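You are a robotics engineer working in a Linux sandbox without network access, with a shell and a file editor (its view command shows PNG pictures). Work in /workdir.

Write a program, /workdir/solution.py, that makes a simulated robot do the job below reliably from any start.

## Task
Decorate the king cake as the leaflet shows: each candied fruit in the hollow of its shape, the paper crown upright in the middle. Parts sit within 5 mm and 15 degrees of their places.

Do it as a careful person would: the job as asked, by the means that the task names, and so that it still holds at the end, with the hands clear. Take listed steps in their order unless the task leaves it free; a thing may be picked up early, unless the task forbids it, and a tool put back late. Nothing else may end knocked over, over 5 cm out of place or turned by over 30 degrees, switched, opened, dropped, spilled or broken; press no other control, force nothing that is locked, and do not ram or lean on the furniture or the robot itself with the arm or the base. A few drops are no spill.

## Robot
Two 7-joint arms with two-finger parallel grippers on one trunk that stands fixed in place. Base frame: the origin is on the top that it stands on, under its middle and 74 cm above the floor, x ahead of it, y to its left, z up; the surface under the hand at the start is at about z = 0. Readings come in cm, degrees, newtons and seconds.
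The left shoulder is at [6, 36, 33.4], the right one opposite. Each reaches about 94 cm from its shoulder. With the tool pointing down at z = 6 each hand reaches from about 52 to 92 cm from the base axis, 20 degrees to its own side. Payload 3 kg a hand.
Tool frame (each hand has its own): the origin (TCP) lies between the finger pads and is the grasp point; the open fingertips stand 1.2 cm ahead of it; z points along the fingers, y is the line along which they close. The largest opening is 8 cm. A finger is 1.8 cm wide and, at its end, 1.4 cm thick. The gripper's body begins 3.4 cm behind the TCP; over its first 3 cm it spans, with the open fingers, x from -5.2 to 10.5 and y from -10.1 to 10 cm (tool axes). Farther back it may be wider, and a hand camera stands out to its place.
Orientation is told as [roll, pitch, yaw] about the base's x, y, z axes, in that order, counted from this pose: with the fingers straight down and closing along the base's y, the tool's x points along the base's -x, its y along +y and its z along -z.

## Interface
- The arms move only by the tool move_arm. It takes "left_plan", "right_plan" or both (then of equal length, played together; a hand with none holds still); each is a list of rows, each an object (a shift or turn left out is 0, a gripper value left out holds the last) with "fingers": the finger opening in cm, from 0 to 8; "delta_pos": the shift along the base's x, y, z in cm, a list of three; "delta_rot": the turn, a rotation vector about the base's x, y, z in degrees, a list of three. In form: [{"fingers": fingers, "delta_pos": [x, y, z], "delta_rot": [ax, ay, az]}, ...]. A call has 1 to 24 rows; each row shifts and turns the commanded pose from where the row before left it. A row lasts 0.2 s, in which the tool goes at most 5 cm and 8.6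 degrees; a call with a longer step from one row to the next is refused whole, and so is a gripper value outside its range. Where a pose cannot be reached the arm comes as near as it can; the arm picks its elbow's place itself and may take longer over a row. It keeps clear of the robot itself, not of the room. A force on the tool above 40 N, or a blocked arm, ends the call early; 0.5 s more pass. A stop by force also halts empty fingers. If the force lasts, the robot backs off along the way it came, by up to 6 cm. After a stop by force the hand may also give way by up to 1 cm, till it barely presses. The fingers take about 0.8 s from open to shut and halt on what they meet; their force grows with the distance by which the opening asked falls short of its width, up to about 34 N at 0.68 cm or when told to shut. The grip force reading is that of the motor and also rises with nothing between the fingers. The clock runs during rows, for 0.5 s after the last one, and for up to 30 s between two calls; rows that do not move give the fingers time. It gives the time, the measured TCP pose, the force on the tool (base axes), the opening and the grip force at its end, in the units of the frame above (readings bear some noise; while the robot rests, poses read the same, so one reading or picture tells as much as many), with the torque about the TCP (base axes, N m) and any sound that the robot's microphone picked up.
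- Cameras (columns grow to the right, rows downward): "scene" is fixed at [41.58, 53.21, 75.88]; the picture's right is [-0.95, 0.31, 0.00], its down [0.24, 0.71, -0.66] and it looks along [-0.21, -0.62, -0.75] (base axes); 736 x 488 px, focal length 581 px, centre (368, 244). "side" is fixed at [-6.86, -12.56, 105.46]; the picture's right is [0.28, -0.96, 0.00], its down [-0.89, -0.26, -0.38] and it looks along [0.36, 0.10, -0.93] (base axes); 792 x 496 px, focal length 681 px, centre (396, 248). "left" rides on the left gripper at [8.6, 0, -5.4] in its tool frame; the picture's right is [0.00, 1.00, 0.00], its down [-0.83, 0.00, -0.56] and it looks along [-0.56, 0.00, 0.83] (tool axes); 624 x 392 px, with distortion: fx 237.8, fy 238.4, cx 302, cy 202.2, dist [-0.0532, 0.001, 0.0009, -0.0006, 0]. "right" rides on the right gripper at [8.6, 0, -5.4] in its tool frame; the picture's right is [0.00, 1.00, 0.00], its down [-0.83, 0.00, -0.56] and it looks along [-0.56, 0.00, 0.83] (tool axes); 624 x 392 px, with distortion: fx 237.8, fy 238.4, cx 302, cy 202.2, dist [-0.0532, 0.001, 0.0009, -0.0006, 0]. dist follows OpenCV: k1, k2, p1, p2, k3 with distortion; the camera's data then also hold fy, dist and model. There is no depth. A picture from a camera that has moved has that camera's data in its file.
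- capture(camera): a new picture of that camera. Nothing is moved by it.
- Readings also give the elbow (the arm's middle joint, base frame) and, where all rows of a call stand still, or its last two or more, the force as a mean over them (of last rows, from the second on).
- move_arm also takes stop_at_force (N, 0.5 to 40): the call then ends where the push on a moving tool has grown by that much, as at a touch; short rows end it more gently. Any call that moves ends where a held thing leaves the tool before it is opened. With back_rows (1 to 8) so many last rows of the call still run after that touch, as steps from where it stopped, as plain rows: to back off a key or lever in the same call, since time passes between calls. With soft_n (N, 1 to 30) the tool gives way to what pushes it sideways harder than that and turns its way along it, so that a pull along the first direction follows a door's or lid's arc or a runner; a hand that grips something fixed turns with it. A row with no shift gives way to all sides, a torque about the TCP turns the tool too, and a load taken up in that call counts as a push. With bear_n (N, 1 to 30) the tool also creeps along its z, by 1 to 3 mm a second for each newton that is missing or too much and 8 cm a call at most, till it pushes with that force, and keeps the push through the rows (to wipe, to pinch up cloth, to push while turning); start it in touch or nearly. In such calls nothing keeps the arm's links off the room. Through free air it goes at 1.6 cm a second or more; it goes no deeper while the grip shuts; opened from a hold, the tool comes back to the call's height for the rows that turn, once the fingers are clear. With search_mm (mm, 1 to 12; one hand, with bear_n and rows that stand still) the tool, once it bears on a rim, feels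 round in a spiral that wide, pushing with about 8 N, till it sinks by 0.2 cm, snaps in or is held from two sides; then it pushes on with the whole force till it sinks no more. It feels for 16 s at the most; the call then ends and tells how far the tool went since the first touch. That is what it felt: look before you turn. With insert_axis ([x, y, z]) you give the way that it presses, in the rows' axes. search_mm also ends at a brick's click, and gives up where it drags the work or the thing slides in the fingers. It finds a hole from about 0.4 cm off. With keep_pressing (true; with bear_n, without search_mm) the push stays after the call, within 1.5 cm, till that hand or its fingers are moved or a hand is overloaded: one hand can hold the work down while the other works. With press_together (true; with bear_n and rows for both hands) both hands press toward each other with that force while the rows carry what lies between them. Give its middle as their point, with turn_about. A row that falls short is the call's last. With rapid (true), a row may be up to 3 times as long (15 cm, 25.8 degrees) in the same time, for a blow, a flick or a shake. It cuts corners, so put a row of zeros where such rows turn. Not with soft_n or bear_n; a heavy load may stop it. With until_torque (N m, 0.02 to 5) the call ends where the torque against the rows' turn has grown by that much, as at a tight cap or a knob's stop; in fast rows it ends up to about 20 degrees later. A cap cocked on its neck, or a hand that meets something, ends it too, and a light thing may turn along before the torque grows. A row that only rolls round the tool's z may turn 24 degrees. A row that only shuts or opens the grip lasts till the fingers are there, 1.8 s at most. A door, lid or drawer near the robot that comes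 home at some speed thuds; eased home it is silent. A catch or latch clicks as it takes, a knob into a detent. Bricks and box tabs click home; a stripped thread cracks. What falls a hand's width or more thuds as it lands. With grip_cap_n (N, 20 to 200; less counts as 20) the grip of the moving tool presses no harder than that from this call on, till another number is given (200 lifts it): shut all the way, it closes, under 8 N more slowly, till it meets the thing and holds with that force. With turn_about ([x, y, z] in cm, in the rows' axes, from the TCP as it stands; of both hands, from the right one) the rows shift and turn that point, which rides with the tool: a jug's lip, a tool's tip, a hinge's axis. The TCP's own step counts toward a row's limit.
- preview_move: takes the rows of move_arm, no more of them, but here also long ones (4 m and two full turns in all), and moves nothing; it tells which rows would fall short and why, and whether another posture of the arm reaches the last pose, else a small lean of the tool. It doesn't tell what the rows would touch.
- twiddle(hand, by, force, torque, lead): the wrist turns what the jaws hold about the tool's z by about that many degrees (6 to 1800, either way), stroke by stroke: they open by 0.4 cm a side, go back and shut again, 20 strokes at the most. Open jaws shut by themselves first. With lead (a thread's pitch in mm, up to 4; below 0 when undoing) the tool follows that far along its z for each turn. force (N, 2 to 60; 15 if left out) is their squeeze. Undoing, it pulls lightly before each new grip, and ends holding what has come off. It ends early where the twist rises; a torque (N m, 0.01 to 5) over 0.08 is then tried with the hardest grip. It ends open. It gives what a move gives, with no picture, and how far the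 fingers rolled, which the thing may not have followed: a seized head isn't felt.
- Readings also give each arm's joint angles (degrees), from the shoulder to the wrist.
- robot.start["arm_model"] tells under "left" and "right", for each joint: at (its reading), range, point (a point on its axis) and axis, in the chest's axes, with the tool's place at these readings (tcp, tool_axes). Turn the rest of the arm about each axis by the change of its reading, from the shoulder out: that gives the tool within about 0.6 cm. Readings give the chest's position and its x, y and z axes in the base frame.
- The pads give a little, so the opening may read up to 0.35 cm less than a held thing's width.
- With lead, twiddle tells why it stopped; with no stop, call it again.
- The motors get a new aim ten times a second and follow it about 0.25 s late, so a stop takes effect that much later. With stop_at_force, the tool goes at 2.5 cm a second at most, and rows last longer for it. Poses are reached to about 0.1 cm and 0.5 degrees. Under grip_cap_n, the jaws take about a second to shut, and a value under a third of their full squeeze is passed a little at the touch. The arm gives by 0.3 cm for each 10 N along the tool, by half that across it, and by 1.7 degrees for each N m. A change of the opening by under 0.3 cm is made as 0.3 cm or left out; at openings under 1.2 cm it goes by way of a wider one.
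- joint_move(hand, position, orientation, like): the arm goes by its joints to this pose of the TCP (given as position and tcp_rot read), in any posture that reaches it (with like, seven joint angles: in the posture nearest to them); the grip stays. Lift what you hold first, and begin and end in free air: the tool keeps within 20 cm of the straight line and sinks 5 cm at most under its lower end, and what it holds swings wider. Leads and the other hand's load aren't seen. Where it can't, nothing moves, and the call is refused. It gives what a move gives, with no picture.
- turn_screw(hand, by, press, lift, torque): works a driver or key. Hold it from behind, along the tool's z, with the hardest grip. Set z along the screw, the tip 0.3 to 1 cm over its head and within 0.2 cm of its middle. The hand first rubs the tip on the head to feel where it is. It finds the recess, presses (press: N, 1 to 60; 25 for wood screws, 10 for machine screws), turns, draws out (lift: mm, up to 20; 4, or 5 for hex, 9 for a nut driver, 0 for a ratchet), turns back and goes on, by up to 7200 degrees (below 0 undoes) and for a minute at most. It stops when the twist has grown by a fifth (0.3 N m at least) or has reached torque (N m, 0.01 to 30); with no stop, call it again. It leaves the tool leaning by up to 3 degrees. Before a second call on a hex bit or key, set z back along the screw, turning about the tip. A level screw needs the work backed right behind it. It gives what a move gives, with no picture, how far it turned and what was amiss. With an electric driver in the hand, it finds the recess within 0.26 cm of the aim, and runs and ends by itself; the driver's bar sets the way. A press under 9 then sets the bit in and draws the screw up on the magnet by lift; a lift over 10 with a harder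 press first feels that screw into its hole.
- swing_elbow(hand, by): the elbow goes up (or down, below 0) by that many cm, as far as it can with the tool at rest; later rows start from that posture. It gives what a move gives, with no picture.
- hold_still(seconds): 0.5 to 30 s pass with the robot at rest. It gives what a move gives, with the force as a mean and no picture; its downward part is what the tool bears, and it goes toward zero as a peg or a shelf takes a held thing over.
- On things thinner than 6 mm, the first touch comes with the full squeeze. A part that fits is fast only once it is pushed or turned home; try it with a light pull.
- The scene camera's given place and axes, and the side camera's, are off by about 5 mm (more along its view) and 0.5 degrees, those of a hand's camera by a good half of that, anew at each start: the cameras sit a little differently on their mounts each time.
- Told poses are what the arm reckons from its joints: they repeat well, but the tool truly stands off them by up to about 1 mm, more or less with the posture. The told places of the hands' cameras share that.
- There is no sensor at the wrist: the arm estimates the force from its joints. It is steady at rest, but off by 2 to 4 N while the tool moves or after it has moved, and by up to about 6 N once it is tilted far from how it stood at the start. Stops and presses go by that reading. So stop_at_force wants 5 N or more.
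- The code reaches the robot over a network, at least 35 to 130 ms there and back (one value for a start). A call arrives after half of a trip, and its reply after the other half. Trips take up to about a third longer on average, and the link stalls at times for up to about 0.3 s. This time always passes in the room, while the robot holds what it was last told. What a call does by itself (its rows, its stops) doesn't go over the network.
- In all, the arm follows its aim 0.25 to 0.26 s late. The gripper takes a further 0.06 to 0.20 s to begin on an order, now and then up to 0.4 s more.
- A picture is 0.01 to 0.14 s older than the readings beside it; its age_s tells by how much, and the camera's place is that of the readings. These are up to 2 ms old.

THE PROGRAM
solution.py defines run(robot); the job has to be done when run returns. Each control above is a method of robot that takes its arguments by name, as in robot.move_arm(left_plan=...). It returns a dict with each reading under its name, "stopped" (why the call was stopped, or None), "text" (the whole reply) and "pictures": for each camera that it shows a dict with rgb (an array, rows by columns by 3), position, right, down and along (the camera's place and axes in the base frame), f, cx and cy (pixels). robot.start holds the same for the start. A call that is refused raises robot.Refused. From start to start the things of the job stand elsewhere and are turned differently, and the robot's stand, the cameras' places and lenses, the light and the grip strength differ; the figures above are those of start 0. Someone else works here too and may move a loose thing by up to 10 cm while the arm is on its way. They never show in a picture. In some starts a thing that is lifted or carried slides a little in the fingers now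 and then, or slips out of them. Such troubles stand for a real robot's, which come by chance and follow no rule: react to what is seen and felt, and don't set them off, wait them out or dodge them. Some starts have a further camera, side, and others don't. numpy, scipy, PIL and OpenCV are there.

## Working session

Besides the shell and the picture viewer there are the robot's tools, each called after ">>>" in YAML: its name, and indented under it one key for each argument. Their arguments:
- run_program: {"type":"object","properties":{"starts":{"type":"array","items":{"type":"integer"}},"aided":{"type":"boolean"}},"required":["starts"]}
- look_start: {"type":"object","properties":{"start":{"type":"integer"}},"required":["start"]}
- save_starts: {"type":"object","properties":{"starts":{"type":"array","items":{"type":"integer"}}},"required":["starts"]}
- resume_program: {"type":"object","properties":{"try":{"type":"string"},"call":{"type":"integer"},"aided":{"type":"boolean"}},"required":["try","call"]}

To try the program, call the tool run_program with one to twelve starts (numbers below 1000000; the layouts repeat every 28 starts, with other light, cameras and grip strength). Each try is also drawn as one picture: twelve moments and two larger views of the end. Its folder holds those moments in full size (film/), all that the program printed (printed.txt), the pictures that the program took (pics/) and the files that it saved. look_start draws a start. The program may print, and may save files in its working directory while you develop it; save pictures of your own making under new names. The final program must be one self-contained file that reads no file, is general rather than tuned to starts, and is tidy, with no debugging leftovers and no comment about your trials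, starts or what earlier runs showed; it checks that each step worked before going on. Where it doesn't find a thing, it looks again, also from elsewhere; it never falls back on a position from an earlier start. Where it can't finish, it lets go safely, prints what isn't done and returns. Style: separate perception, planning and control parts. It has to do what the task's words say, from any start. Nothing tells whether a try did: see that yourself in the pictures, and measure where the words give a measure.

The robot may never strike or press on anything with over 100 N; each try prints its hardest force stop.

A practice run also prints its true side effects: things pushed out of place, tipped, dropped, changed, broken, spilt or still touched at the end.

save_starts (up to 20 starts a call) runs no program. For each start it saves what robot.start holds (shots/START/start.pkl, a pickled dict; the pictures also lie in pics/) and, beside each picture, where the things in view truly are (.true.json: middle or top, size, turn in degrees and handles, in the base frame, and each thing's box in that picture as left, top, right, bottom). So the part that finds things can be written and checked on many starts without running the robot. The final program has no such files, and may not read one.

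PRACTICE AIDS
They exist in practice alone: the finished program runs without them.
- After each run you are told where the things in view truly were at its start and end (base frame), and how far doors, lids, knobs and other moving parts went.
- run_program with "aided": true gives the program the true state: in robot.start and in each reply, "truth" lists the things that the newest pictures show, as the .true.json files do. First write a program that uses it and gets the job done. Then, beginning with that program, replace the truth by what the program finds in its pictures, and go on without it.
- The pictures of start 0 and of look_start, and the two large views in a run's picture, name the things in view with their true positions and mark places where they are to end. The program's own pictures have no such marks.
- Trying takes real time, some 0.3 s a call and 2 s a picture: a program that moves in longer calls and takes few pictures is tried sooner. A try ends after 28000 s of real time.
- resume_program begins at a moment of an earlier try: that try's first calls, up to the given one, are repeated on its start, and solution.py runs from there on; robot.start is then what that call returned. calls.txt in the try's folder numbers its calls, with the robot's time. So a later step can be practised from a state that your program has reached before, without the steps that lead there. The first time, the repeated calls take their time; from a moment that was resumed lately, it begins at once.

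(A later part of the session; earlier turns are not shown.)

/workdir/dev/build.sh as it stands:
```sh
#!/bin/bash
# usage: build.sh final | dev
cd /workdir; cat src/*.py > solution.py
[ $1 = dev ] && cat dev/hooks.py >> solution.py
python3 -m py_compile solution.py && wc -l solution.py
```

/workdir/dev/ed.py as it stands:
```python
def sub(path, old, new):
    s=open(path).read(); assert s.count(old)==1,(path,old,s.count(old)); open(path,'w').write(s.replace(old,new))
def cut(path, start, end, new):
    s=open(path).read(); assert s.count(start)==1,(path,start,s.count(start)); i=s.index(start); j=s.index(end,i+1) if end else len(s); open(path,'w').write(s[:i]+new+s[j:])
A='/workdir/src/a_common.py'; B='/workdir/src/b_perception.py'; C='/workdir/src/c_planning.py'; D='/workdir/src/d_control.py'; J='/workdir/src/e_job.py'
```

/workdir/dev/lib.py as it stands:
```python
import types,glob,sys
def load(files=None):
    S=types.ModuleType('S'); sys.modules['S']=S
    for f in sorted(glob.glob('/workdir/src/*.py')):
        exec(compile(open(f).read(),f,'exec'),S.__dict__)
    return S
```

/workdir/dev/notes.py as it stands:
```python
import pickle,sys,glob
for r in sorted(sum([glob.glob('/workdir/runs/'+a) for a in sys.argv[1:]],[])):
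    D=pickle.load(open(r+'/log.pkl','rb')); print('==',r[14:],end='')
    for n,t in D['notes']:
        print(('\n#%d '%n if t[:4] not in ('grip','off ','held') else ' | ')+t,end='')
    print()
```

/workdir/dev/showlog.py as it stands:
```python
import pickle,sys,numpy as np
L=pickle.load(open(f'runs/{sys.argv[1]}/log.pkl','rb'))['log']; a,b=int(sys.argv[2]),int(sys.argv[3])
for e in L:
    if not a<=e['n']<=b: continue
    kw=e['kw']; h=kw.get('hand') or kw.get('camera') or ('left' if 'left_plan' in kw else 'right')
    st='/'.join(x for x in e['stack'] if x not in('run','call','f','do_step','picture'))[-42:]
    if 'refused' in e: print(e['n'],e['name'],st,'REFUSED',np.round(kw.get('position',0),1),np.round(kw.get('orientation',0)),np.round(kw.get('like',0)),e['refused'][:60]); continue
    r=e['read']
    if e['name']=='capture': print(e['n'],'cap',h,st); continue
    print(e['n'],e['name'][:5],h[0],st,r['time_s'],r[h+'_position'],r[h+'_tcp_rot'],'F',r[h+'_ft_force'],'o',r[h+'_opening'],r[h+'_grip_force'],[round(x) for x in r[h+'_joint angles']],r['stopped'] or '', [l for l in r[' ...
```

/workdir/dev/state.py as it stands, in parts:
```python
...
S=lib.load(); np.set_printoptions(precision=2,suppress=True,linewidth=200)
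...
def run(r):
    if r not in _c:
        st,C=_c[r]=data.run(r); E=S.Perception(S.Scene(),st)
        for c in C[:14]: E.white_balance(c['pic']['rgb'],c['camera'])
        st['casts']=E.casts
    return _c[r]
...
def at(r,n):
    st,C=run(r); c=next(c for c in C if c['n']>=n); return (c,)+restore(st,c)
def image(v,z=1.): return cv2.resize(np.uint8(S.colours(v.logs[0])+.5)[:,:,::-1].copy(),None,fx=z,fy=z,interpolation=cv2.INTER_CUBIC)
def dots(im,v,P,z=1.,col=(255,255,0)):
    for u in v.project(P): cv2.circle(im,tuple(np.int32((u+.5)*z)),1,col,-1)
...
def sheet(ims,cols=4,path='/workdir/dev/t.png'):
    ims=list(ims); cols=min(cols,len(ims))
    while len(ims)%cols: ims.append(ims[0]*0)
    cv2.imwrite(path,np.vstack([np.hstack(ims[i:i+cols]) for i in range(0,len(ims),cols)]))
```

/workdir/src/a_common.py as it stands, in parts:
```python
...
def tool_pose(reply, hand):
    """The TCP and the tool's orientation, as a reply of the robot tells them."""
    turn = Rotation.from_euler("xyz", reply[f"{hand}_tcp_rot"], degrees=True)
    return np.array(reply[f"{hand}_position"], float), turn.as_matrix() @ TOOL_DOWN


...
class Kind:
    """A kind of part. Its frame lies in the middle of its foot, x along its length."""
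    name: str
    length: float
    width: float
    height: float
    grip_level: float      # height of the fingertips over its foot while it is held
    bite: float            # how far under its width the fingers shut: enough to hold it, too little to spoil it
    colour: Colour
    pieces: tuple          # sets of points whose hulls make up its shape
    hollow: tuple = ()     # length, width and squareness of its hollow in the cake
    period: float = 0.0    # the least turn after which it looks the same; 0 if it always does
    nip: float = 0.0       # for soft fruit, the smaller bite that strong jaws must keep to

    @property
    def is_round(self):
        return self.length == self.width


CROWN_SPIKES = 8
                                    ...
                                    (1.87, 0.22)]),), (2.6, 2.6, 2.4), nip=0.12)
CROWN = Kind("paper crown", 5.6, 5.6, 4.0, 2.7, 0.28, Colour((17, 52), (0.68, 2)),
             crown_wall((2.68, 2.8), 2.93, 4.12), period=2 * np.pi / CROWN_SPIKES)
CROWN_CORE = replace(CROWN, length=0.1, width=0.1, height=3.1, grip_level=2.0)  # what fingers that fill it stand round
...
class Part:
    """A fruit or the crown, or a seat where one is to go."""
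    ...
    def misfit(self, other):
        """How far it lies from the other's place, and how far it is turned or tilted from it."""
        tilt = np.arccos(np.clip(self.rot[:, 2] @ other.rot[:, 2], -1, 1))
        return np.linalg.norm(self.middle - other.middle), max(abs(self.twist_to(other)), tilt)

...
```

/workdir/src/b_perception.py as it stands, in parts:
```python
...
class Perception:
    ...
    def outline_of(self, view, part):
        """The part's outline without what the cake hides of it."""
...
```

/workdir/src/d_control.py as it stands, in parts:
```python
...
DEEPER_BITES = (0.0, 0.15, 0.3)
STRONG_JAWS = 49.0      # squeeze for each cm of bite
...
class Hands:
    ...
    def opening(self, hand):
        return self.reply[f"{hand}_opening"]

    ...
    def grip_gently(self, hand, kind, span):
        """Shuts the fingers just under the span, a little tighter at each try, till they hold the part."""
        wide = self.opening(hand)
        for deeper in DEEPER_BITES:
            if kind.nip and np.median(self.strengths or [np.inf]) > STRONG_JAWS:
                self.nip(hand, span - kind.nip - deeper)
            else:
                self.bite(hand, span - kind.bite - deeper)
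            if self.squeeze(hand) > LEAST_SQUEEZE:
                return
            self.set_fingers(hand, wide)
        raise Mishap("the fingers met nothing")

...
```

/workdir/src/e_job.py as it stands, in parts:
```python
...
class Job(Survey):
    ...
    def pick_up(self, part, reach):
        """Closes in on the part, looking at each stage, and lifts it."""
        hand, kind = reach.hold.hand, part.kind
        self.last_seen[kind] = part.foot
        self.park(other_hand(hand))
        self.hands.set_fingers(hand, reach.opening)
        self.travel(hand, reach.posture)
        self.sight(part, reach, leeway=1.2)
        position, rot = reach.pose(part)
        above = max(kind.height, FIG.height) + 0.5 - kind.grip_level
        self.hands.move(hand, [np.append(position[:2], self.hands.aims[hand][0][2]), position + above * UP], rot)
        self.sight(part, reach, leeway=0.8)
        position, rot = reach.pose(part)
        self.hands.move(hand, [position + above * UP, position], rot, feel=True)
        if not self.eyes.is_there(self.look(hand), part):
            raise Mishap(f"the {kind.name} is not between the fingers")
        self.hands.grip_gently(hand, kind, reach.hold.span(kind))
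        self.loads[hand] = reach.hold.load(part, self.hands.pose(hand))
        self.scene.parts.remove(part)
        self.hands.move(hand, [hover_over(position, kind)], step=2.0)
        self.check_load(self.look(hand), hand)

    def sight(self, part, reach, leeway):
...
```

```bash
cd /workdir && python3 - <<'E'
import sys; sys.path.insert(0,'dev')
from ed import *
sub(A,'''    bite: float            # how far under its width the fingers shut: enough to hold it, too little to spoil it
''','''    bite: float            # how far under its width the fingers shut for a firm grip; 0 if it bears none
''')
sub(A,"    nip: float = 0.0       # for soft fruit, the smaller bite that strong jaws must keep to\n","    nip: float = 0.0       # the bite of a light grip, for what strong jaws would crush\n")
sub(A,'CROWN = Kind("paper crown", 5.6, 5.6, 4.0, 2.7, 0.28,','CROWN = Kind("paper crown", 5.6, 5.6, 4.0, 2.7, 0.0,')
sub(A,"period=2 * np.pi / CROWN_SPIKES)","period=2 * np.pi / CROWN_SPIKES, nip=0.25)")
sub(D,'''        wide = self.opening(hand)
        for deeper in DEEPER_BITES:
            if kind.nip and np.median(self.strengths or [np.inf]) > STRONG_JAWS:
''','''        wide, is_strong = self.opening(hand), np.median(self.strengths or [np.inf]) > STRONG_JAWS
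        for deeper in DEEPER_BITES:
            if kind.nip and (is_strong or not kind.bite):
''')
sub(B,'''                parts.remove(part)
        parts += fresh
''','''                parts.remove(part)
        parts += [part for part in fresh
                  if all(other.misfit(part)[0] > 0.8 * part.kind.width for other in parts if other.kind is part.kind)]
''')
E
dev/build.sh dev
```

```text
2180 solution.py
```

>>> run_program:
  starts: [224,225,226,228,229,230,231,243,244,245]

```text
start 224: the program ran to its end; ended at 362 s after 286 calls; force stops 0; side effects: none; picture: runs/062_start224/film.png
truly, at the start (base frame, cm): candied orange middle [25.5, 19.3, 1.2], turned 29.0 degrees; candied cherry middle [29.9, -40.5, 1.4], turned -3.0 degrees; candied pumpkin strip middle [32.5, 14.2, 1.1], turned 21.0 degrees; candied fig middle [40.0, -31.9, 1.8], turned -13.0 degrees; candied orange middle [35.6, -39.4, 1.2], turned 33.0 degrees; candied cherry middle [36.5, 21.8, 1.4], turned 31.0 degrees; candied pumpkin strip middle [28.4, -33.9, 1.1], turned 35.0 degrees; candied fig middle [26.4, 13.0, 1.8], turned -3.0 degrees; candied orange middle [37.9, 15.2, 1.2], turned -4.0 degrees; candied cherry middle [31.1, 20.4, 1.4], turned 11.0 degrees; candied pumpkin strip middle [41.3, -38.3, 1.1], turned -11.0 degrees; candied fig middle [34.3, -32.8, 1.8], turned 28.0 degrees; paper crown middle [19.9, -57.4, 2.0], turned 5.0 degrees; leaflet middle [61.4, -4.1, 13.3], turned -94.0 degrees; king cake middle [33.7, -8.0, 2.8], turned -90.0 degrees; fruit dish middle [34.7, -36.1, 0.6], turned -78.0 degrees
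truly, at the end (base frame, cm): candied orange middle [25.5, -8.1, 5.6], turned 6.0 degrees; candied cherry middle [26.7, -12.3, 5.8], turned 59.0 degrees; candied pumpkin strip middle [29.6, -0.9, 5.6], turned -60.0 degrees; candied fig middle [26.6, -4.0, 6.2], turned 35.0 degrees; candied orange middle [37.7, -0.9, 5.6], turned 60.0 degrees; candied cherry middle [33.6, 0.2, 5.8], turned 8.0 degrees; candied pumpkin strip middle [29.6, -15.2, 5.6], turned 60.0 degrees; candied fig middle [40.7, -3.7, 6.2], turned -48.0 degrees; candied orange middle [37.9, -15.2, 5.6], turned -63.0 degrees; candied cherry middle [40.8, -12.1, 5.8], turned -35.0 degrees; candied pumpkin strip middle [41.9, -7.9, 5.6], turned 0.0 degrees; candied fig middle [33.8, -16.2, 6.2], turned 13.0 degrees; paper crown middle [33.6, -8.0, 2.4], turned 46.0 degrees; leaflet middle [57.0, 69.0, 13.3], turned -90.0 degrees; cinnamon shaker middle [34.7, 45.5, 4.1], turned -90.0 degrees; silver sieve middle [34.2, 55.0, 1.2], turned -90.0 degrees
#72 examined orange True 0.06 0.02
#184 examined fig True 0.3 0.0
#286 The cake is decorated.
#286 pics 110 cpu 32 sim 361.8

start 225: the program ran to its end; ended at 412 s after 307 calls; force stops 0; side effects: none; picture: runs/062_start225/film.png
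truly, at the start (base frame, cm): candied orange middle [20.3, 22.9, 1.2], turned 3.0 degrees; candied cherry middle [22.2, -36.5, 1.4], turned -18.0 degrees; candied pumpkin strip middle [24.3, 15.2, 1.1], turned -6.0 degrees; candied fig middle [34.2, -30.9, 1.8], turned -28.0 degrees; candied orange middle [28.0, -36.9, 1.2], turned 17.0 degrees; candied cherry middle [31.2, 20.2, 1.4], turned 5.0 degrees; candied pumpkin strip middle [22.5, -29.7, 1.1], turned 20.0 degrees; candied fig middle [18.3, 16.9, 1.8], turned -30.0 degrees; candied orange middle [29.6, 13.7, 1.2], turned -30.0 degrees; candied cherry middle [25.7, 21.4, 1.4], turned -16.0 degrees; candied pumpkin strip middle [33.8, -37.3, 1.1], turned -26.0 degrees; candied fig middle [28.5, -30.2, 1.8], turned 13.0 degrees; paper crown middle [39.9, -49.4, 2.0], turned 37.0 degrees; leaflet middle [59.0, -12.0, 13.3], turned -89.0 degrees; fruit dish middle [28.0, -33.6, 0.6], turned -93.0 degrees
truly, at the end (base frame, cm): candied orange middle [25.6, -8.0, 5.6], turned 0.0 degrees; candied cherry middle [26.6, -12.1, 5.8], turned 44.0 degrees; candied pumpkin strip middle [41.9, -8.0, 5.6], turned 1.0 degrees; candied fig middle [33.8, -16.2, 6.2], turned -12.0 degrees; candied orange middle [37.8, -0.9, 5.6], turned 60.0 degrees; candied cherry middle [40.9, -12.1, 5.8], turned -42.0 degrees; candied pumpkin strip middle [29.6, -0.9, 5.6], turned -59.0 degrees; candied fig middle [26.6, -4.0, 6.2], turned -31.0 degrees; candied orange middle [37.8, -15.1, 5.6], turned -60.0 degrees; candied cherry middle [33.7, 0.2, 5.8], turned -45.0 degrees; candied pumpkin strip middle [29.6, -15.1, 5.6], turned 60.0 degrees; candied fig middle [40.9, -4.0, 6.2], turned 87.0 degrees; paper crown middle [33.8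, -8.0, 2.4], turned 102.0 degrees; leaflet middle [57.0, 69.0, 13.3], turned -90.0 degrees; fruit dish middle [28.0, -33.6, 0.6], turned -93.0 degrees
#76 examined orange True 0.07 0.01
#280 Trying again: the paper crown has slipped out of the fingers.
#307 The cake is decorated.
#307 pics 114 cpu 40 sim 411.8

start 226: the program ran to its end; ended at 353 s after 284 calls; force stops 0; side effects: none; picture: runs/062_start226/film.png
truly, at the start (base frame, cm): candied orange middle [32.0, 39.1, 1.2], turned 3.0 degrees; candied cherry middle [17.0, -20.7, 1.4], turned -31.0 degrees; candied pumpkin strip middle [36.1, 31.4, 1.1], turned -6.0 degrees; candied fig middle [29.9, -18.0, 1.8], turned -41.0 degrees; candied orange middle [22.4, -22.5, 1.2], turned 4.0 degrees; candied cherry middle [42.9, 36.5, 1.4], turned 5.0 degrees; candied pumpkin strip middle [18.8, -14.2, 1.1], turned 7.0 degrees; candied fig middle [30.0, 33.0, 1.8], turned -29.0 degrees; candied orange middle [41.4, 30.0, 1.2], turned -30.0 degrees; candied cherry middle [37.5, 37.6, 1.4], turned -16.0 degrees; candied pumpkin strip middle [28.0, -24.2, 1.1], turned -40.0 degrees; candied fig middle [24.5, -16.0, 1.8], turned 0.0 degrees; paper crown middle [26.8, -40.7, 2.0], turned -1.0 degrees; leaflet middle [61.7, 8.6, 13.3], turned -93.0 degrees; fruit dish middle [36.7, 34.6, 0.6], turned -105.0 degrees; king cake middle [33.7, 7.0, 2.8], turned -90.0 degrees
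truly, at the end (base frame, cm): candied orange middle [37.8, 0.0, 5.6], turned -61.0 degrees; candied cherry middle [26.6, 2.8, 5.8], turned -76.0 degrees; candied pumpkin strip middle [29.6, 14.0, 5.6], turned -60.0 degrees; candied fig middle [40.8, 11.1, 6.2], turned -25.0 degrees; candied orange middle [25.4, 6.9, 5.6], turned -2.0 degrees; candied cherry middle [40.8, 2.8, 5.8], turned -40.0 degrees; candied pumpkin strip middle [41.9, 7.0, 5.6], turned 0.0 degrees; candied fig middle [26.6, 11.0, 6.2], turned -89.0 degrees; candied orange middle [37.8, 14.1, 5.6], turned -120.0 degrees; candied cherry middle [33.8, 15.1, 5.8], turned -61.0 degrees; candied pumpkin strip middle [29.7, -0.1, 5.6], turned -120.0 degrees; candied fig middle [33.7, -1.3, 6.2], turned -30.0 degrees; paper crown middle [33.6, 6.9, 2.4], turned 31.0 degrees; cinnamon shaker middle [34.7, 60.5, 4.1], turned -90.0 degrees; silver sieve middle [34.2, 70.0, 1.2], turned -90.0 degrees; leaflet middle [57.1, 84.0, 13.3], turned -90.0 degrees
#284 The cake is decorated.
#284 pics 108 cpu 39 sim 353.4

start 228: the program ran to its end; ended at 369 s after 280 calls; force stops 0; side effects: none; picture: runs/062_start228/film.png
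truly, at the start (base frame, cm): candied orange middle [28.9, 34.1, 1.2], turned 0.0 degrees; candied cherry middle [30.1, -25.0, 1.4], turned -19.0 degrees; candied pumpkin strip middle [32.5, 26.2, 1.1], turned -9.0 degrees; candied fig middle [42.2, -19.6, 1.8], turned -29.0 degrees; candied orange middle [35.8, -25.6, 1.2], turned 16.0 degrees; candied cherry middle [39.6, 30.9, 1.4], turned 2.0 degrees; candied pumpkin strip middle [30.5, -18.3, 1.1], turned 19.0 degrees; candied fig middle [26.6, 28.2, 1.8], turned -33.0 degrees; candied orange middle [37.7, 24.5, 1.2], turned -33.0 degrees; candied cherry middle [34.3, 32.3, 1.4], turned -19.0 degrees; candied pumpkin strip middle [41.6, -26.1, 1.1], turned -28.0 degrees; candied fig middle [36.5, -18.8, 1.8], turned 12.0 degrees; paper crown middle [35.8, -38.7, 2.0], turned -174.0 degrees; leaflet middle [62.2, 3.0, 13.3], turned -89.0 degrees; fruit dish middle [36.0, -22.2, 0.6], turned -95.0 degrees; fruit dish middle [33.3, 29.3, 0.6], turned -108.0 degrees
truly, at the end (base frame, cm): candied orange middle [25.5, 2.0, 5.6], turned -2.0 degrees; candied cherry middle [40.9, -2.0, 5.8], turned -5.0 degrees; candied pumpkin strip middle [29.5, 9.1, 5.6], turned -60.0 degrees; candied fig middle [33.7, -6.2, 6.2], turned -7.0 degrees; candied orange middle [37.8, 9.2, 5.6], turned 59.0 degrees; candied cherry middle [26.5, -2.1, 5.8], turned -57.0 degrees; candied pumpkin strip middle [29.7, -5.1, 5.6], turned 60.0 degrees; candied fig middle [26.6, 6.1, 6.2], turned -48.0 degrees; candied orange middle [37.9, -5.2, 5.6], turned -60.0 degrees; candied cherry middle [33.6, 10.2, 5.8], turned -46.0 degrees; candied pumpkin strip middle [42.0, 2.0, 5.6], turned 0.0 degrees; candied fig middle [40.9, 6.1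, 6.2], turned 28.0 degrees; paper crown middle [33.9, 2.1, 2.4], turned -121.0 degrees; cinnamon shaker middle [34.7, 55.5, 4.1], turned -90.0 degrees; silver sieve middle [34.2, 65.0, 1.2], turned -90.0 degrees; brown cap middle [25.2, 56.0, 0.8], turned 90.0 degrees
#277 examined paper crown True 0.26 0.0
#280 The cake is decorated.
#280 pics 108 cpu 34 sim 369.4

start 229: the program ran to its end; ended at 361 s after 279 calls; force stops 0; side effects: none; picture: runs/062_start229/film.png
truly, at the start (base frame, cm): candied orange middle [22.2, 30.5, 1.2], turned 20.0 degrees; candied cherry middle [19.2, -28.6, 1.4], turned -14.0 degrees; candied pumpkin strip middle [28.3, 24.3, 1.1], turned 12.0 degrees; candied fig middle [30.8, -22.2, 1.8], turned -24.0 degrees; candied orange middle [25.0, -28.6, 1.2], turned 21.0 degrees; candied cherry middle [33.4, 31.2, 1.4], turned 23.0 degrees; candied pumpkin strip middle [19.0, -21.8, 1.1], turned 24.0 degrees; candied fig middle [22.1, 24.1, 1.8], turned -12.0 degrees; candied orange middle [33.8, 24.5, 1.2], turned -13.0 degrees; candied cherry middle [27.8, 30.7, 1.4], turned 2.0 degrees; candied pumpkin strip middle [30.8, -28.6, 1.1], turned -23.0 degrees; candied fig middle [25.1, -21.9, 1.8], turned 17.0 degrees; paper crown middle [43.4, -27.0, 2.0], turned 2.0 degrees; leaflet middle [61.5, -2.2, 13.3], turned -95.0 degrees; fruit dish middle [24.8, -25.3, 0.6], turned -90.0 degrees; king cake middle [33.7, 2.0, 2.8], turned -90.0 degrees
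truly, at the end (base frame, cm): candied orange middle [25.5, 1.9, 5.6], turned 0.0 degrees; candied cherry middle [26.7, -2.2, 5.8], turned 15.0 degrees; candied pumpkin strip middle [29.7, 9.1, 5.6], turned -60.0 degrees; candied fig middle [40.9, 6.0, 6.2], turned 8.0 degrees; candied orange middle [37.9, 9.0, 5.6], turned 62.0 degrees; candied cherry middle [40.8, -2.2, 5.8], turned 7.0 degrees; candied pumpkin strip middle [29.6, -5.2, 5.6], turned 60.0 degrees; candied fig middle [26.7, 6.0, 6.2], turned -27.0 degrees; candied orange middle [37.9, -5.1, 5.6], turned -61.0 degrees; candied cherry middle [33.7, 10.2, 5.8], turned -29.0 degrees; candied pumpkin strip middle [42.0, 2.0, 5.6], turned 0.0 degrees; candied fig middle [33.8, -6.3, 6.2], turned 32.0 degrees; paper crown middle [33.8, 1.9, 2.4], turned 46.0 degrees; cinnamon shaker middle [34.7, 55.5, 4.1], turned -90.0 degrees; leaflet middle [57.1, 79.0, 13.3], turned -90.0 degrees; silver sieve middle [34.2, 65.0, 1.2], turned -90.0 degrees
#279 The cake is decorated.
#279 pics 108 cpu 43 sim 360.9

start 230: the program ran to its end; ended at 408 s after 300 calls; force stops 0; side effects: none; picture: runs/062_start230/film.png
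truly, at the start (base frame, cm): candied orange middle [25.7, 39.8, 1.2], turned 17.0 degrees; candied cherry middle [32.0, -22.6, 1.4], turned -4.0 degrees; candied pumpkin strip middle [31.5, 33.3, 1.1], turned 8.0 degrees; candied fig middle [42.2, -14.3, 1.8], turned -14.0 degrees; candied orange middle [37.7, -21.7, 1.2], turned 32.0 degrees; candied cherry middle [36.9, 39.9, 1.4], turned 19.0 degrees; candied pumpkin strip middle [30.6, -16.1, 1.1], turned 34.0 degrees; candied fig middle [25.2, 33.4, 1.8], turned -16.0 degrees; candied orange middle [36.9, 33.2, 1.2], turned -16.0 degrees; candied cherry middle [31.3, 39.6, 1.4], turned -2.0 degrees; candied pumpkin strip middle [43.4, -20.7, 1.1], turned -12.0 degrees; candied fig middle [36.5, -15.0, 1.8], turned 27.0 degrees; paper crown middle [30.2, -35.7, 2.0], turned 32.0 degrees; leaflet middle [61.6, 5.5, 13.3], turned -91.0 degrees; fruit dish middle [36.9, -18.4, 0.6], turned -79.0 degrees
truly, at the end (base frame, cm): candied orange middle [25.5, 6.9, 5.6], turned -1.0 degrees; candied cherry middle [40.9, 2.9, 5.8], turned 42.0 degrees; candied pumpkin strip middle [29.6, 14.1, 5.6], turned -60.0 degrees; candied fig middle [33.7, -1.3, 6.2], turned 5.0 degrees; candied orange middle [37.7, 14.1, 5.6], turned 62.0 degrees; candied cherry middle [26.7, 2.8, 5.8], turned -55.0 degrees; candied pumpkin strip middle [29.7, -0.2, 5.6], turned 60.0 degrees; candied fig middle [26.6, 11.0, 6.2], turned -30.0 degrees; candied orange middle [37.9, -0.1, 5.6], turned -61.0 degrees; candied cherry middle [33.7, 15.2, 5.8], turned -46.0 degrees; candied pumpkin strip middle [41.8, 7.0, 5.6], turned 0.0 degrees; candied fig middle [40.8, 11.2, 6.2], turned 43.0 degrees; paper crown middle [33.6, 7.0, 2.4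], turned 61.0 degrees; cinnamon shaker middle [34.7, 60.5, 4.1], turned -90.0 degrees; leaflet middle [57.1, 84.0, 13.3], turned -90.0 degrees; brown cap middle [25.2, 61.0, 0.8], turned 90.0 degrees
#74 examined orange True 0.12 0.06
#140 Trying again: the pumpkin strip is not where it was.
#178 examined fig True 0.08 0.0
#198 examined fig True 0.17 0.0
#300 The cake is decorated.
#300 pics 112 cpu 46 sim 408.2

start 231: the program ran to its end; ended at 363 s after 286 calls; force stops 0; side effects: none; picture: runs/062_start231/film.png
truly, at the start (base frame, cm): candied orange middle [28.1, 35.7, 1.2], turned -13.0 degrees; candied cherry middle [18.3, -26.0, 1.4], turned -24.0 degrees; candied pumpkin strip middle [29.9, 27.2, 1.1], turned -21.0 degrees; candied fig middle [30.7, -21.7, 1.8], turned -34.0 degrees; candied orange middle [23.9, -27.1, 1.2], turned 11.0 degrees; candied cherry middle [37.9, 30.2, 1.4], turned -10.0 degrees; candied pumpkin strip middle [19.3, -19.3, 1.1], turned 14.0 degrees; candied fig middle [24.5, 30.3, 1.8], turned -45.0 degrees; candied orange middle [34.6, 24.4, 1.2], turned -45.0 degrees; candied cherry middle [32.9, 32.8, 1.4], turned -31.0 degrees; candied pumpkin strip middle [29.6, -28.1, 1.1], turned -33.0 degrees; candied fig middle [25.2, -20.5, 1.8], turned 7.0 degrees; paper crown middle [35.3, -48.9, 2.0], turned -150.0 degrees; leaflet middle [59.8, 6.5, 13.3], turned -93.0 degrees; fruit dish middle [24.3, -23.7, 0.6], turned -100.0 degrees
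truly, at the end (base frame, cm): candied orange middle [37.8, -4.9, 5.6], turned -61.0 degrees; candied cherry middle [26.6, -2.2, 5.8], turned -12.0 degrees; candied pumpkin strip middle [29.6, 9.1, 5.6], turned -60.0 degrees; candied fig middle [40.8, 6.2, 6.2], turned -18.0 degrees; candied orange middle [25.5, 2.1, 5.6], turned 1.0 degrees; candied cherry middle [40.7, -2.0, 5.8], turned -39.0 degrees; candied pumpkin strip middle [41.9, 2.0, 5.6], turned 0.0 degrees; candied fig middle [26.7, 6.1, 6.2], turned -90.0 degrees; candied orange middle [37.8, 9.2, 5.6], turned -120.0 degrees; candied cherry middle [33.8, 10.2, 5.8], turned -61.0 degrees; candied pumpkin strip middle [29.7, -5.0, 5.6], turned 60.0 degrees; candied fig middle [33.7, -6.2, 6.2], turned 24.0 degrees; paper crown middle [33.6, 2.0, 2.4], turned -75.0 degrees; cinnamon shaker middle [34.7, 55.5, 4.1], turned -90.0 degrees; silver sieve middle [34.2, 65.0, 1.2], turned -90.0 degrees; brown cap middle [25.2, 56.0, 0.8], turned 90.0 degrees
#233 examined cherry True 0.06 0.0
#274 examined paper crown True 0.42 0.0
#283 examined paper crown True 0.24 0.0
#283 nudged paper crown
#286 The cake is decorated.
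#286 pics 109 cpu 38 sim 363.4

start 243: the program ran to its end; ended at 373 s after 305 calls; force stops 0; side effects: none; picture: runs/062_start243/film.png
truly, at the start (base frame, cm): candied orange middle [28.8, 39.0, 1.2], turned 15.0 degrees; candied cherry middle [21.4, -19.9, 1.4], turned -19.0 degrees; candied pumpkin strip middle [34.3, 32.3, 1.1], turned 6.0 degrees; candied fig middle [33.4, -14.4, 1.8], turned -28.0 degrees; candied orange middle [27.1, -20.4, 1.2], turned 17.0 degrees; candied cherry middle [40.0, 38.6, 1.4], turned 17.0 degrees; candied pumpkin strip middle [21.7, -13.2, 1.1], turned 20.0 degrees; candied fig middle [28.1, 32.7, 1.8], turned -18.0 degrees; candied orange middle [39.8, 31.9, 1.2], turned -18.0 degrees; candied cherry middle [34.4, 38.6, 1.4], turned -4.0 degrees; candied pumpkin strip middle [32.9, -20.9, 1.1], turned -27.0 degrees; candied fig middle [27.7, -13.7, 1.8], turned 13.0 degrees; paper crown middle [8.1, -21.5, 2.0], turned -23.0 degrees; leaflet middle [57.4, 6.3, 13.3], turned -92.0 degrees; fruit dish middle [34.3, 35.5, 0.6], turned -93.0 degrees; fruit dish middle [27.2, -17.1, 0.6], turned -94.0 degrees
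truly, at the end (base frame, cm): candied orange middle [32.8, -0.1, 5.6], turned -60.0 degrees; candied cherry middle [21.6, 2.8, 5.8], turned -48.0 degrees; candied pumpkin strip middle [24.5, 14.1, 5.6], turned -60.0 degrees; candied fig middle [28.8, -1.2, 6.2], turned 2.0 degrees; candied orange middle [20.5, 7.0, 5.6], turned 1.0 degrees; candied cherry middle [35.7, 3.0, 5.8], turned -43.0 degrees; candied pumpkin strip middle [36.9, 7.1, 5.6], turned 0.0 degrees; candied fig middle [21.5, 11.1, 6.2], turned -48.0 degrees; candied orange middle [32.8, 14.1, 5.6], turned -119.0 degrees; candied cherry middle [28.6, 15.2, 5.8], turned -63.0 degrees; candied pumpkin strip middle [24.6, -0.2, 5.6], turned 60.0 degrees; candied fig middle [35.7, 11.2, 6.2], turned 43.0 degrees; paper crown middle [28.7, 7.0, 2.4], turned -30.0 degrees; cinnamon shaker middle [29.7, 60.5, 4.1], turned -90.0 degrees; leaflet middle [52.1, 84.0, 13.3], turned -90.0 degrees; silver sieve middle [29.2, 70.0, 1.2], turned -90.0 degrees
#305 The cake is decorated.
#305 pics 115 cpu 42 sim 373.0

start 244: the program ran to its end; ended at 369 s after 302 calls; force stops 0; side effects: none; picture: runs/062_start244/film.png
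truly, at the start (base frame, cm): candied orange middle [25.7, -7.7, 1.2], turned 43.0 degrees; candied cherry middle [24.3, -65.6, 1.4], turned -32.0 degrees; candied pumpkin strip middle [33.7, -11.0, 1.1], turned 34.0 degrees; candied fig middle [37.3, -63.1, 1.8], turned -42.0 degrees; candied orange middle [29.8, -67.5, 1.2], turned 3.0 degrees; candied cherry middle [35.7, -2.7, 1.4], turned 45.0 degrees; candied pumpkin strip middle [26.2, -59.2, 1.1], turned 6.0 degrees; candied fig middle [28.1, -13.7, 1.8], turned 10.0 degrees; candied orange middle [38.7, -8.7, 1.2], turned 10.0 degrees; candied cherry middle [30.9, -5.4, 1.4], turned 24.0 degrees; candied pumpkin strip middle [35.3, -69.3, 1.1], turned -40.0 degrees; candied fig middle [31.9, -61.1, 1.8], turned -1.0 degrees; paper crown middle [14.2, -80.8, 2.0], turned -92.0 degrees; king cake middle [33.7, -38.0, 2.8], turned -90.0 degrees; fruit dish middle [30.7, -64.2, 0.6], turned -107.0 degrees; leaflet middle [60.8, -44.3, 13.3], turned -87.0 degrees
truly, at the end (base frame, cm): candied orange middle [37.8, -31.0, 5.6], turned 59.0 degrees; candied cherry middle [26.6, -42.1, 5.8], turned -19.0 degrees; candied pumpkin strip middle [29.6, -45.2, 5.6], turned 60.0 degrees; candied fig middle [33.8, -46.2, 6.2], turned 18.0 degrees; candied orange middle [25.5, -38.0, 5.6], turned -3.0 degrees; candied cherry middle [40.8, -42.2, 5.8], turned -14.0 degrees; candied pumpkin strip middle [41.8, -38.0, 5.6], turned 0.0 degrees; candied fig middle [26.6, -33.9, 6.2], turned -20.0 degrees; candied orange middle [37.9, -45.2, 5.6], turned -60.0 degrees; candied cherry middle [33.7, -29.9, 5.8], turned 39.0 degrees; candied pumpkin strip middle [29.6, -30.9, 5.6], turned -60.0 degrees; candied fig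 middle [40.8, -33.9, 6.2], turned 44.0 degrees; paper crown middle [33.7, -38.1, 2.4], turned -45.0 degrees; leaflet middle [57.1, 39.0, 13.3], turned -90.0 degrees; cinnamon shaker middle [34.7, 15.5, 4.1], turned -90.0 degrees; silver sieve middle [34.2, 25.0, 1.2], turned -90.0 degrees
#57 examined orange True 0.02 0.08
#214 Trying again: the cherry is not where it was.
#302 The cake is decorated.
#302 pics 111 cpu 40 sim 369.3

start 245: the program ran to its end; ended at 326 s after 279 calls; force stops 0; side effects: none; picture: runs/062_start245/film.png
truly, at the start (base frame, cm): candied orange middle [29.3, -13.6, 1.2], turned 2.0 degrees; candied cherry middle [23.8, -76.9, 1.4], turned -7.0 degrees; candied pumpkin strip middle [33.2, -21.4, 1.1], turned -7.0 degrees; candied fig middle [34.4, -69.0, 1.8], turned -16.0 degrees; candied orange middle [29.5, -76.2, 1.2], turned 29.0 degrees; candied cherry middle [40.2, -16.5, 1.4], turned 4.0 degrees; candied pumpkin strip middle [22.7, -70.2, 1.1], turned 32.0 degrees; candied fig middle [27.2, -19.7, 1.8], turned -31.0 degrees; candied orange middle [38.4, -23.0, 1.2], turned -31.0 degrees; candied cherry middle [34.7, -15.3, 1.4], turned -17.0 degrees; candied pumpkin strip middle [35.3, -75.4, 1.1], turned -15.0 degrees; candied fig middle [28.7, -69.5, 1.8], turned 25.0 degrees; paper crown middle [12.1, -80.4, 2.0], turned -6.0 degrees; king cake middle [33.7, -48.0, 2.8], turned -90.0 degrees; cinnamon shaker middle [34.7, 5.5, 4.1], turned -90.0 degrees; leaflet middle [62.6, -45.3, 13.3], turned -89.0 degrees
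truly, at the end (base frame, cm): candied orange middle [37.9, -40.9, 5.6], turned 60.0 degrees; candied cherry middle [26.7, -52.1, 5.8], turned 21.0 degrees; candied pumpkin strip middle [29.6, -40.8, 5.6], turned -61.0 degrees; candied fig middle [33.7, -56.2, 6.2], turned 13.0 degrees; candied orange middle [37.8, -55.1, 5.6], turned 119.0 degrees; candied cherry middle [40.8, -52.1, 5.8], turned -56.0 degrees; candied pumpkin strip middle [29.6, -55.1, 5.6], turned 60.0 degrees; candied fig middle [26.5, -43.9, 6.2], turned -105.0 degrees; candied orange middle [25.5, -47.9, 5.6], turned 0.0 degrees; candied cherry middle [33.8, -39.9, 5.8], turned -61.0 degrees; candied pumpkin strip middle [41.8, -48.1, 5.6], turned -180.0 degrees; candied fig middle [40.9, -44.0, 6.2], turned 69.0 degrees; paper crown middle [33.8, -48.0, 2.4], turned 61.0 degrees; leaflet middle [57.1, 29.0, 13.3], turned -90.0 degrees; shaker caddy middle [29.2, 29.0, 1.9], turned -90.0 degrees; silver sieve middle [34.2, 15.0, 1.2], turned -90.0 degrees
#94 Trying again: the right hand did not get there: stopped in row 2 (right hand): the force on the tool changed by as much as was asked; the commanded pose now lies on the row's line, as far along as the tool got.
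#103 examined pumpkin strip True 0.11 0.0
#257 Trying again: the paper crown is not where it was.
#276 examined paper crown True 0.11 0.0
#279 The cake is decorated.
#279 pics 111 cpu 29 sim 325.6
```

```bash
cd /workdir && python3 dev/notes.py '062*' | grep -E "^==|paper  " | tr '\n' ' ' | sed 's/== /\n/g' ; echo; python3 dev/showlog.py 062_start245 90 103 | cut -c1-150 | grep -v cap; python3 dev/showlog.py 062_start225 272 282 | cut -c1-230 | grep -v cap; python3 dev/notes.py 062_start245 | grep -B1 -A1 "#94"| cut -c1-100; python3 - <<'E'
import sys; sys.path.insert(0,'dev')
from state import *
ims=[]
for r,a,b in(('062_start231',260,274),('062_start228',263,277)):
    st,C=run(r); row=[]
    for c in C:
        if a<=c['n']<=b:
            _,sc,E,v=at(r,c['n']); im=image(v,1.0)
            h=c['camera']
            if h in E.loads:
                p,R=S.tool_pose(c['read'],h); l=E.loads[h]; dots(im,v,E.outline_of(v,S.Part(l.kind,p+R@l.foot,R@l.rot)).points,1.0)
            im=im[70:390,140:470].copy(); cv2.putText(im,str(c['n']),(4,16),0,.6,(0,255,255)); row.append(im)
    ims+=(row+[row[0]*0]*5)[:5]
sheet(ims,5)
E
```

```text
062_start224 #260 paper  r+30 c16 [ 19.86 -57.31] | grip 5.38 1.8N | off [-0.04 -0.04 -0.  ] 0 
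062_start225 #266 paper  r+0 c7 [ 40.   -49.48] | grip 5.05 15.0N | held None #282 paper  r+0 c7 [ 39.92 -49.48] | grip 5.02 15.4N | off [0.12 0.   0.  ] 0 
062_start226 #259 paper  r+30 c14 [ 26.84 -40.86] | grip 5.26 2.3N | off [-0.07 -0.04  0.  ] 0 
062_start228 #257 paper  r-10 c9 [ 35.72 -38.8 ] | grip 5.38 1.6N | held [-0.12 -0.   -0.14] | held [0.16 0.   0.19] 
062_start229 #257 paper  r+0 c7 [ 43.59 -27.09] | grip 5.41 2.2N | off [ 0.07 -0.04  0.  ] 0 
062_start230 #278 paper  r+30 c11 [ 30.18 -35.74] | grip 5.47 2.4N | off [-0.07  0.07  0.  ] 0 
062_start231 #253 paper  r-10 c12 [ 35.41 -48.9 ] | grip 5.44 2.3N | held [-0.11  0.   -0.14] 
062_start243 #278 paper  l+0 c8 [ 28.73 -18.06] | grip 5.31 3.2N | off [-0.04  0.    0.  ] 0 
062_start244 #276 paper  r+20 c9 [ 14.27 -80.77] | grip 5.28 3.0N | off [ 0.   -0.04  0.  ] 0 
062_start245 #249 paper  r-10 c9 [ 11.97 -80.35] #257 paper  r-10 c9 [ 13.72 -71.55] | grip 5.39 1.4N | held [ 0.1  -0.    0.11] 
90 move_ r rry_out/deliver/set_down/move/arrive/drive 104.9 [42.26, -48.07, 8.18] [0.0, -0.2, -0.2] F [-1.5, -0.6, 1.9] o 1.4 9.1 [-29, 6, 9, 159, -4,
92 move_ r rry_out/deliver/set_down/move/arrive/drive 106.5 [42.22, -48.06, 7.37] [0.0, -0.2, -0.2] F [-2.2, -1.5, 2.5] o 1.4 9.1 [-28, 8, 9, 159, -5,
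93 move_ r s/carry_out/deliver/rise/move/arrive/drive 107.7 [42.24, -48.04, 12.63] [0.0, -0.2, -0.3] F [-2.9, -1.3, 0.7] o 1.4 9.1 [-29, -3, 11, 160, 
95 joint r er/set_down/travel/swing/joint_move/arrive 112.9 [41.97, -48.09, 10.61] [-0.1, 0.0, 179.3] F [-0.8, -1.0, 0.5] o 1.4 9.2 [-24, 1, 5, 160, 0
97 move_ r rry_out/deliver/set_down/move/arrive/drive 114.2 [41.7, -48.12, 8.18] [-0.1, 0.0, 179.8] F [-0.9, 0.3, 0.8] o 1.4 8.9 [-24, 6, 5, 160, -1, 
99 move_ r rry_out/deliver/set_down/move/arrive/drive 116.1 [41.74, -48.09, 7.13] [-0.1, 0.0, 179.8] F [-1.3, 0.0, 1.7] o 1.4 9.1 [-19, 8, 0, 160, 0, 
100 move_ r ats/carry_out/deliver/set_down/set_fingers 117.0 [41.74, -48.09, 7.12] [-0.1, 0.0, 179.8] F [-1.7, -0.2, 1.4] o 1.98 0.1 [-19, 8, 0, 160, 
101 move_ r rry_out/deliver/set_down/move/arrive/drive 118.2 [41.61, -48.1, 11.6] [-0.1, 0.0, 179.8] F [-0.1, -1.0, -1.0] o 1.98 0.0 [-19, -2, 0, 161,
102 joint r t/look_from/travel/swing/joint_move/arrive 123.8 [45.67, -50.11, 15.07] [0.0, 23.4, -29.8] F [-1.6, 1.0, -0.8] o 1.98 0.1 [-20, 8, 0, 135,
272 move_ r _seats/carry_out/pick_up/move/arrive/drive 368.5 [40.07, -49.51, 5.76] [-0.3, -0.1, -23.2] F [-0.3, 1.0, 0.5] o 6.86 0.1 [-19, 10, -2, 161, 1, 9, 1]  
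274 move_ r _seats/carry_out/pick_up/move/arrive/drive 370.7 [39.94, -49.44, 3.93] [-0.3, -0.1, -22.2] F [0.7, 1.0, 1.2] o 6.86 0.0 [-20, 14, -2, 160, 1, 5, 0]  
276 move_ r ry_out/pick_up/grip_gently/nip/set_fingers 371.9 [39.92, -49.42, 3.9] [-0.3, -0.1, -22.2] F [0.8, 0.7, 1.2] o 5.67 0.2 [-20, 14, -2, 160, 1, 5, 0]  
277 move_ r ry_out/pick_up/grip_gently/nip/set_fingers 373.0 [39.92, -49.42, 3.93] [-0.2, -0.1, -22.2] F [0.9, 1.1, 0.7] o 5.05 15.0 [-20, 14, -1, 160, 1, 5, 0] stopped in row 1 (right hand): the held thing left the tool; the comm
278 move_ r _seats/carry_out/pick_up/move/arrive/drive 374.6 [39.88, -49.41, 12.87] [-0.2, -0.1, -22.2] F [-0.6, -0.3, 1.3] o 5.51 0.0 [-19, -6, -3, 163, -1, 23, 2]  
280 hold_ r ts/carry_out/pick_up/check_load/is_holding 376.1 [39.89, -49.4, 12.84] [-0.2, -0.1, -22.2] F [-0.7, -0.2, 1.3] o 5.51 0.0 [-19, -6, -3, 163, -1, 23, 2]  
281 joint r t/look_from/travel/swing/joint_move/arrive 377.9 [43.34, -49.29, 17.57] [0.1, 23.7, 0.0] F [0.7, -1.9, 0.2] o 5.51 0.0 [-16, 1, -1, 140, -8, 62, -12]  
#77 pumpki r+0 c1 [ 35.33 -75.5 ] | grip 1.43 9.2N | held [ 0.27 -0.    0.34]
#94 Trying again: the right hand did not get there: stopped in row 2 (right hand): the force on the 
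#103 examined pumpkin strip True 0.11 0.0 | off [-0.11  0.01  0.  ] 0
```

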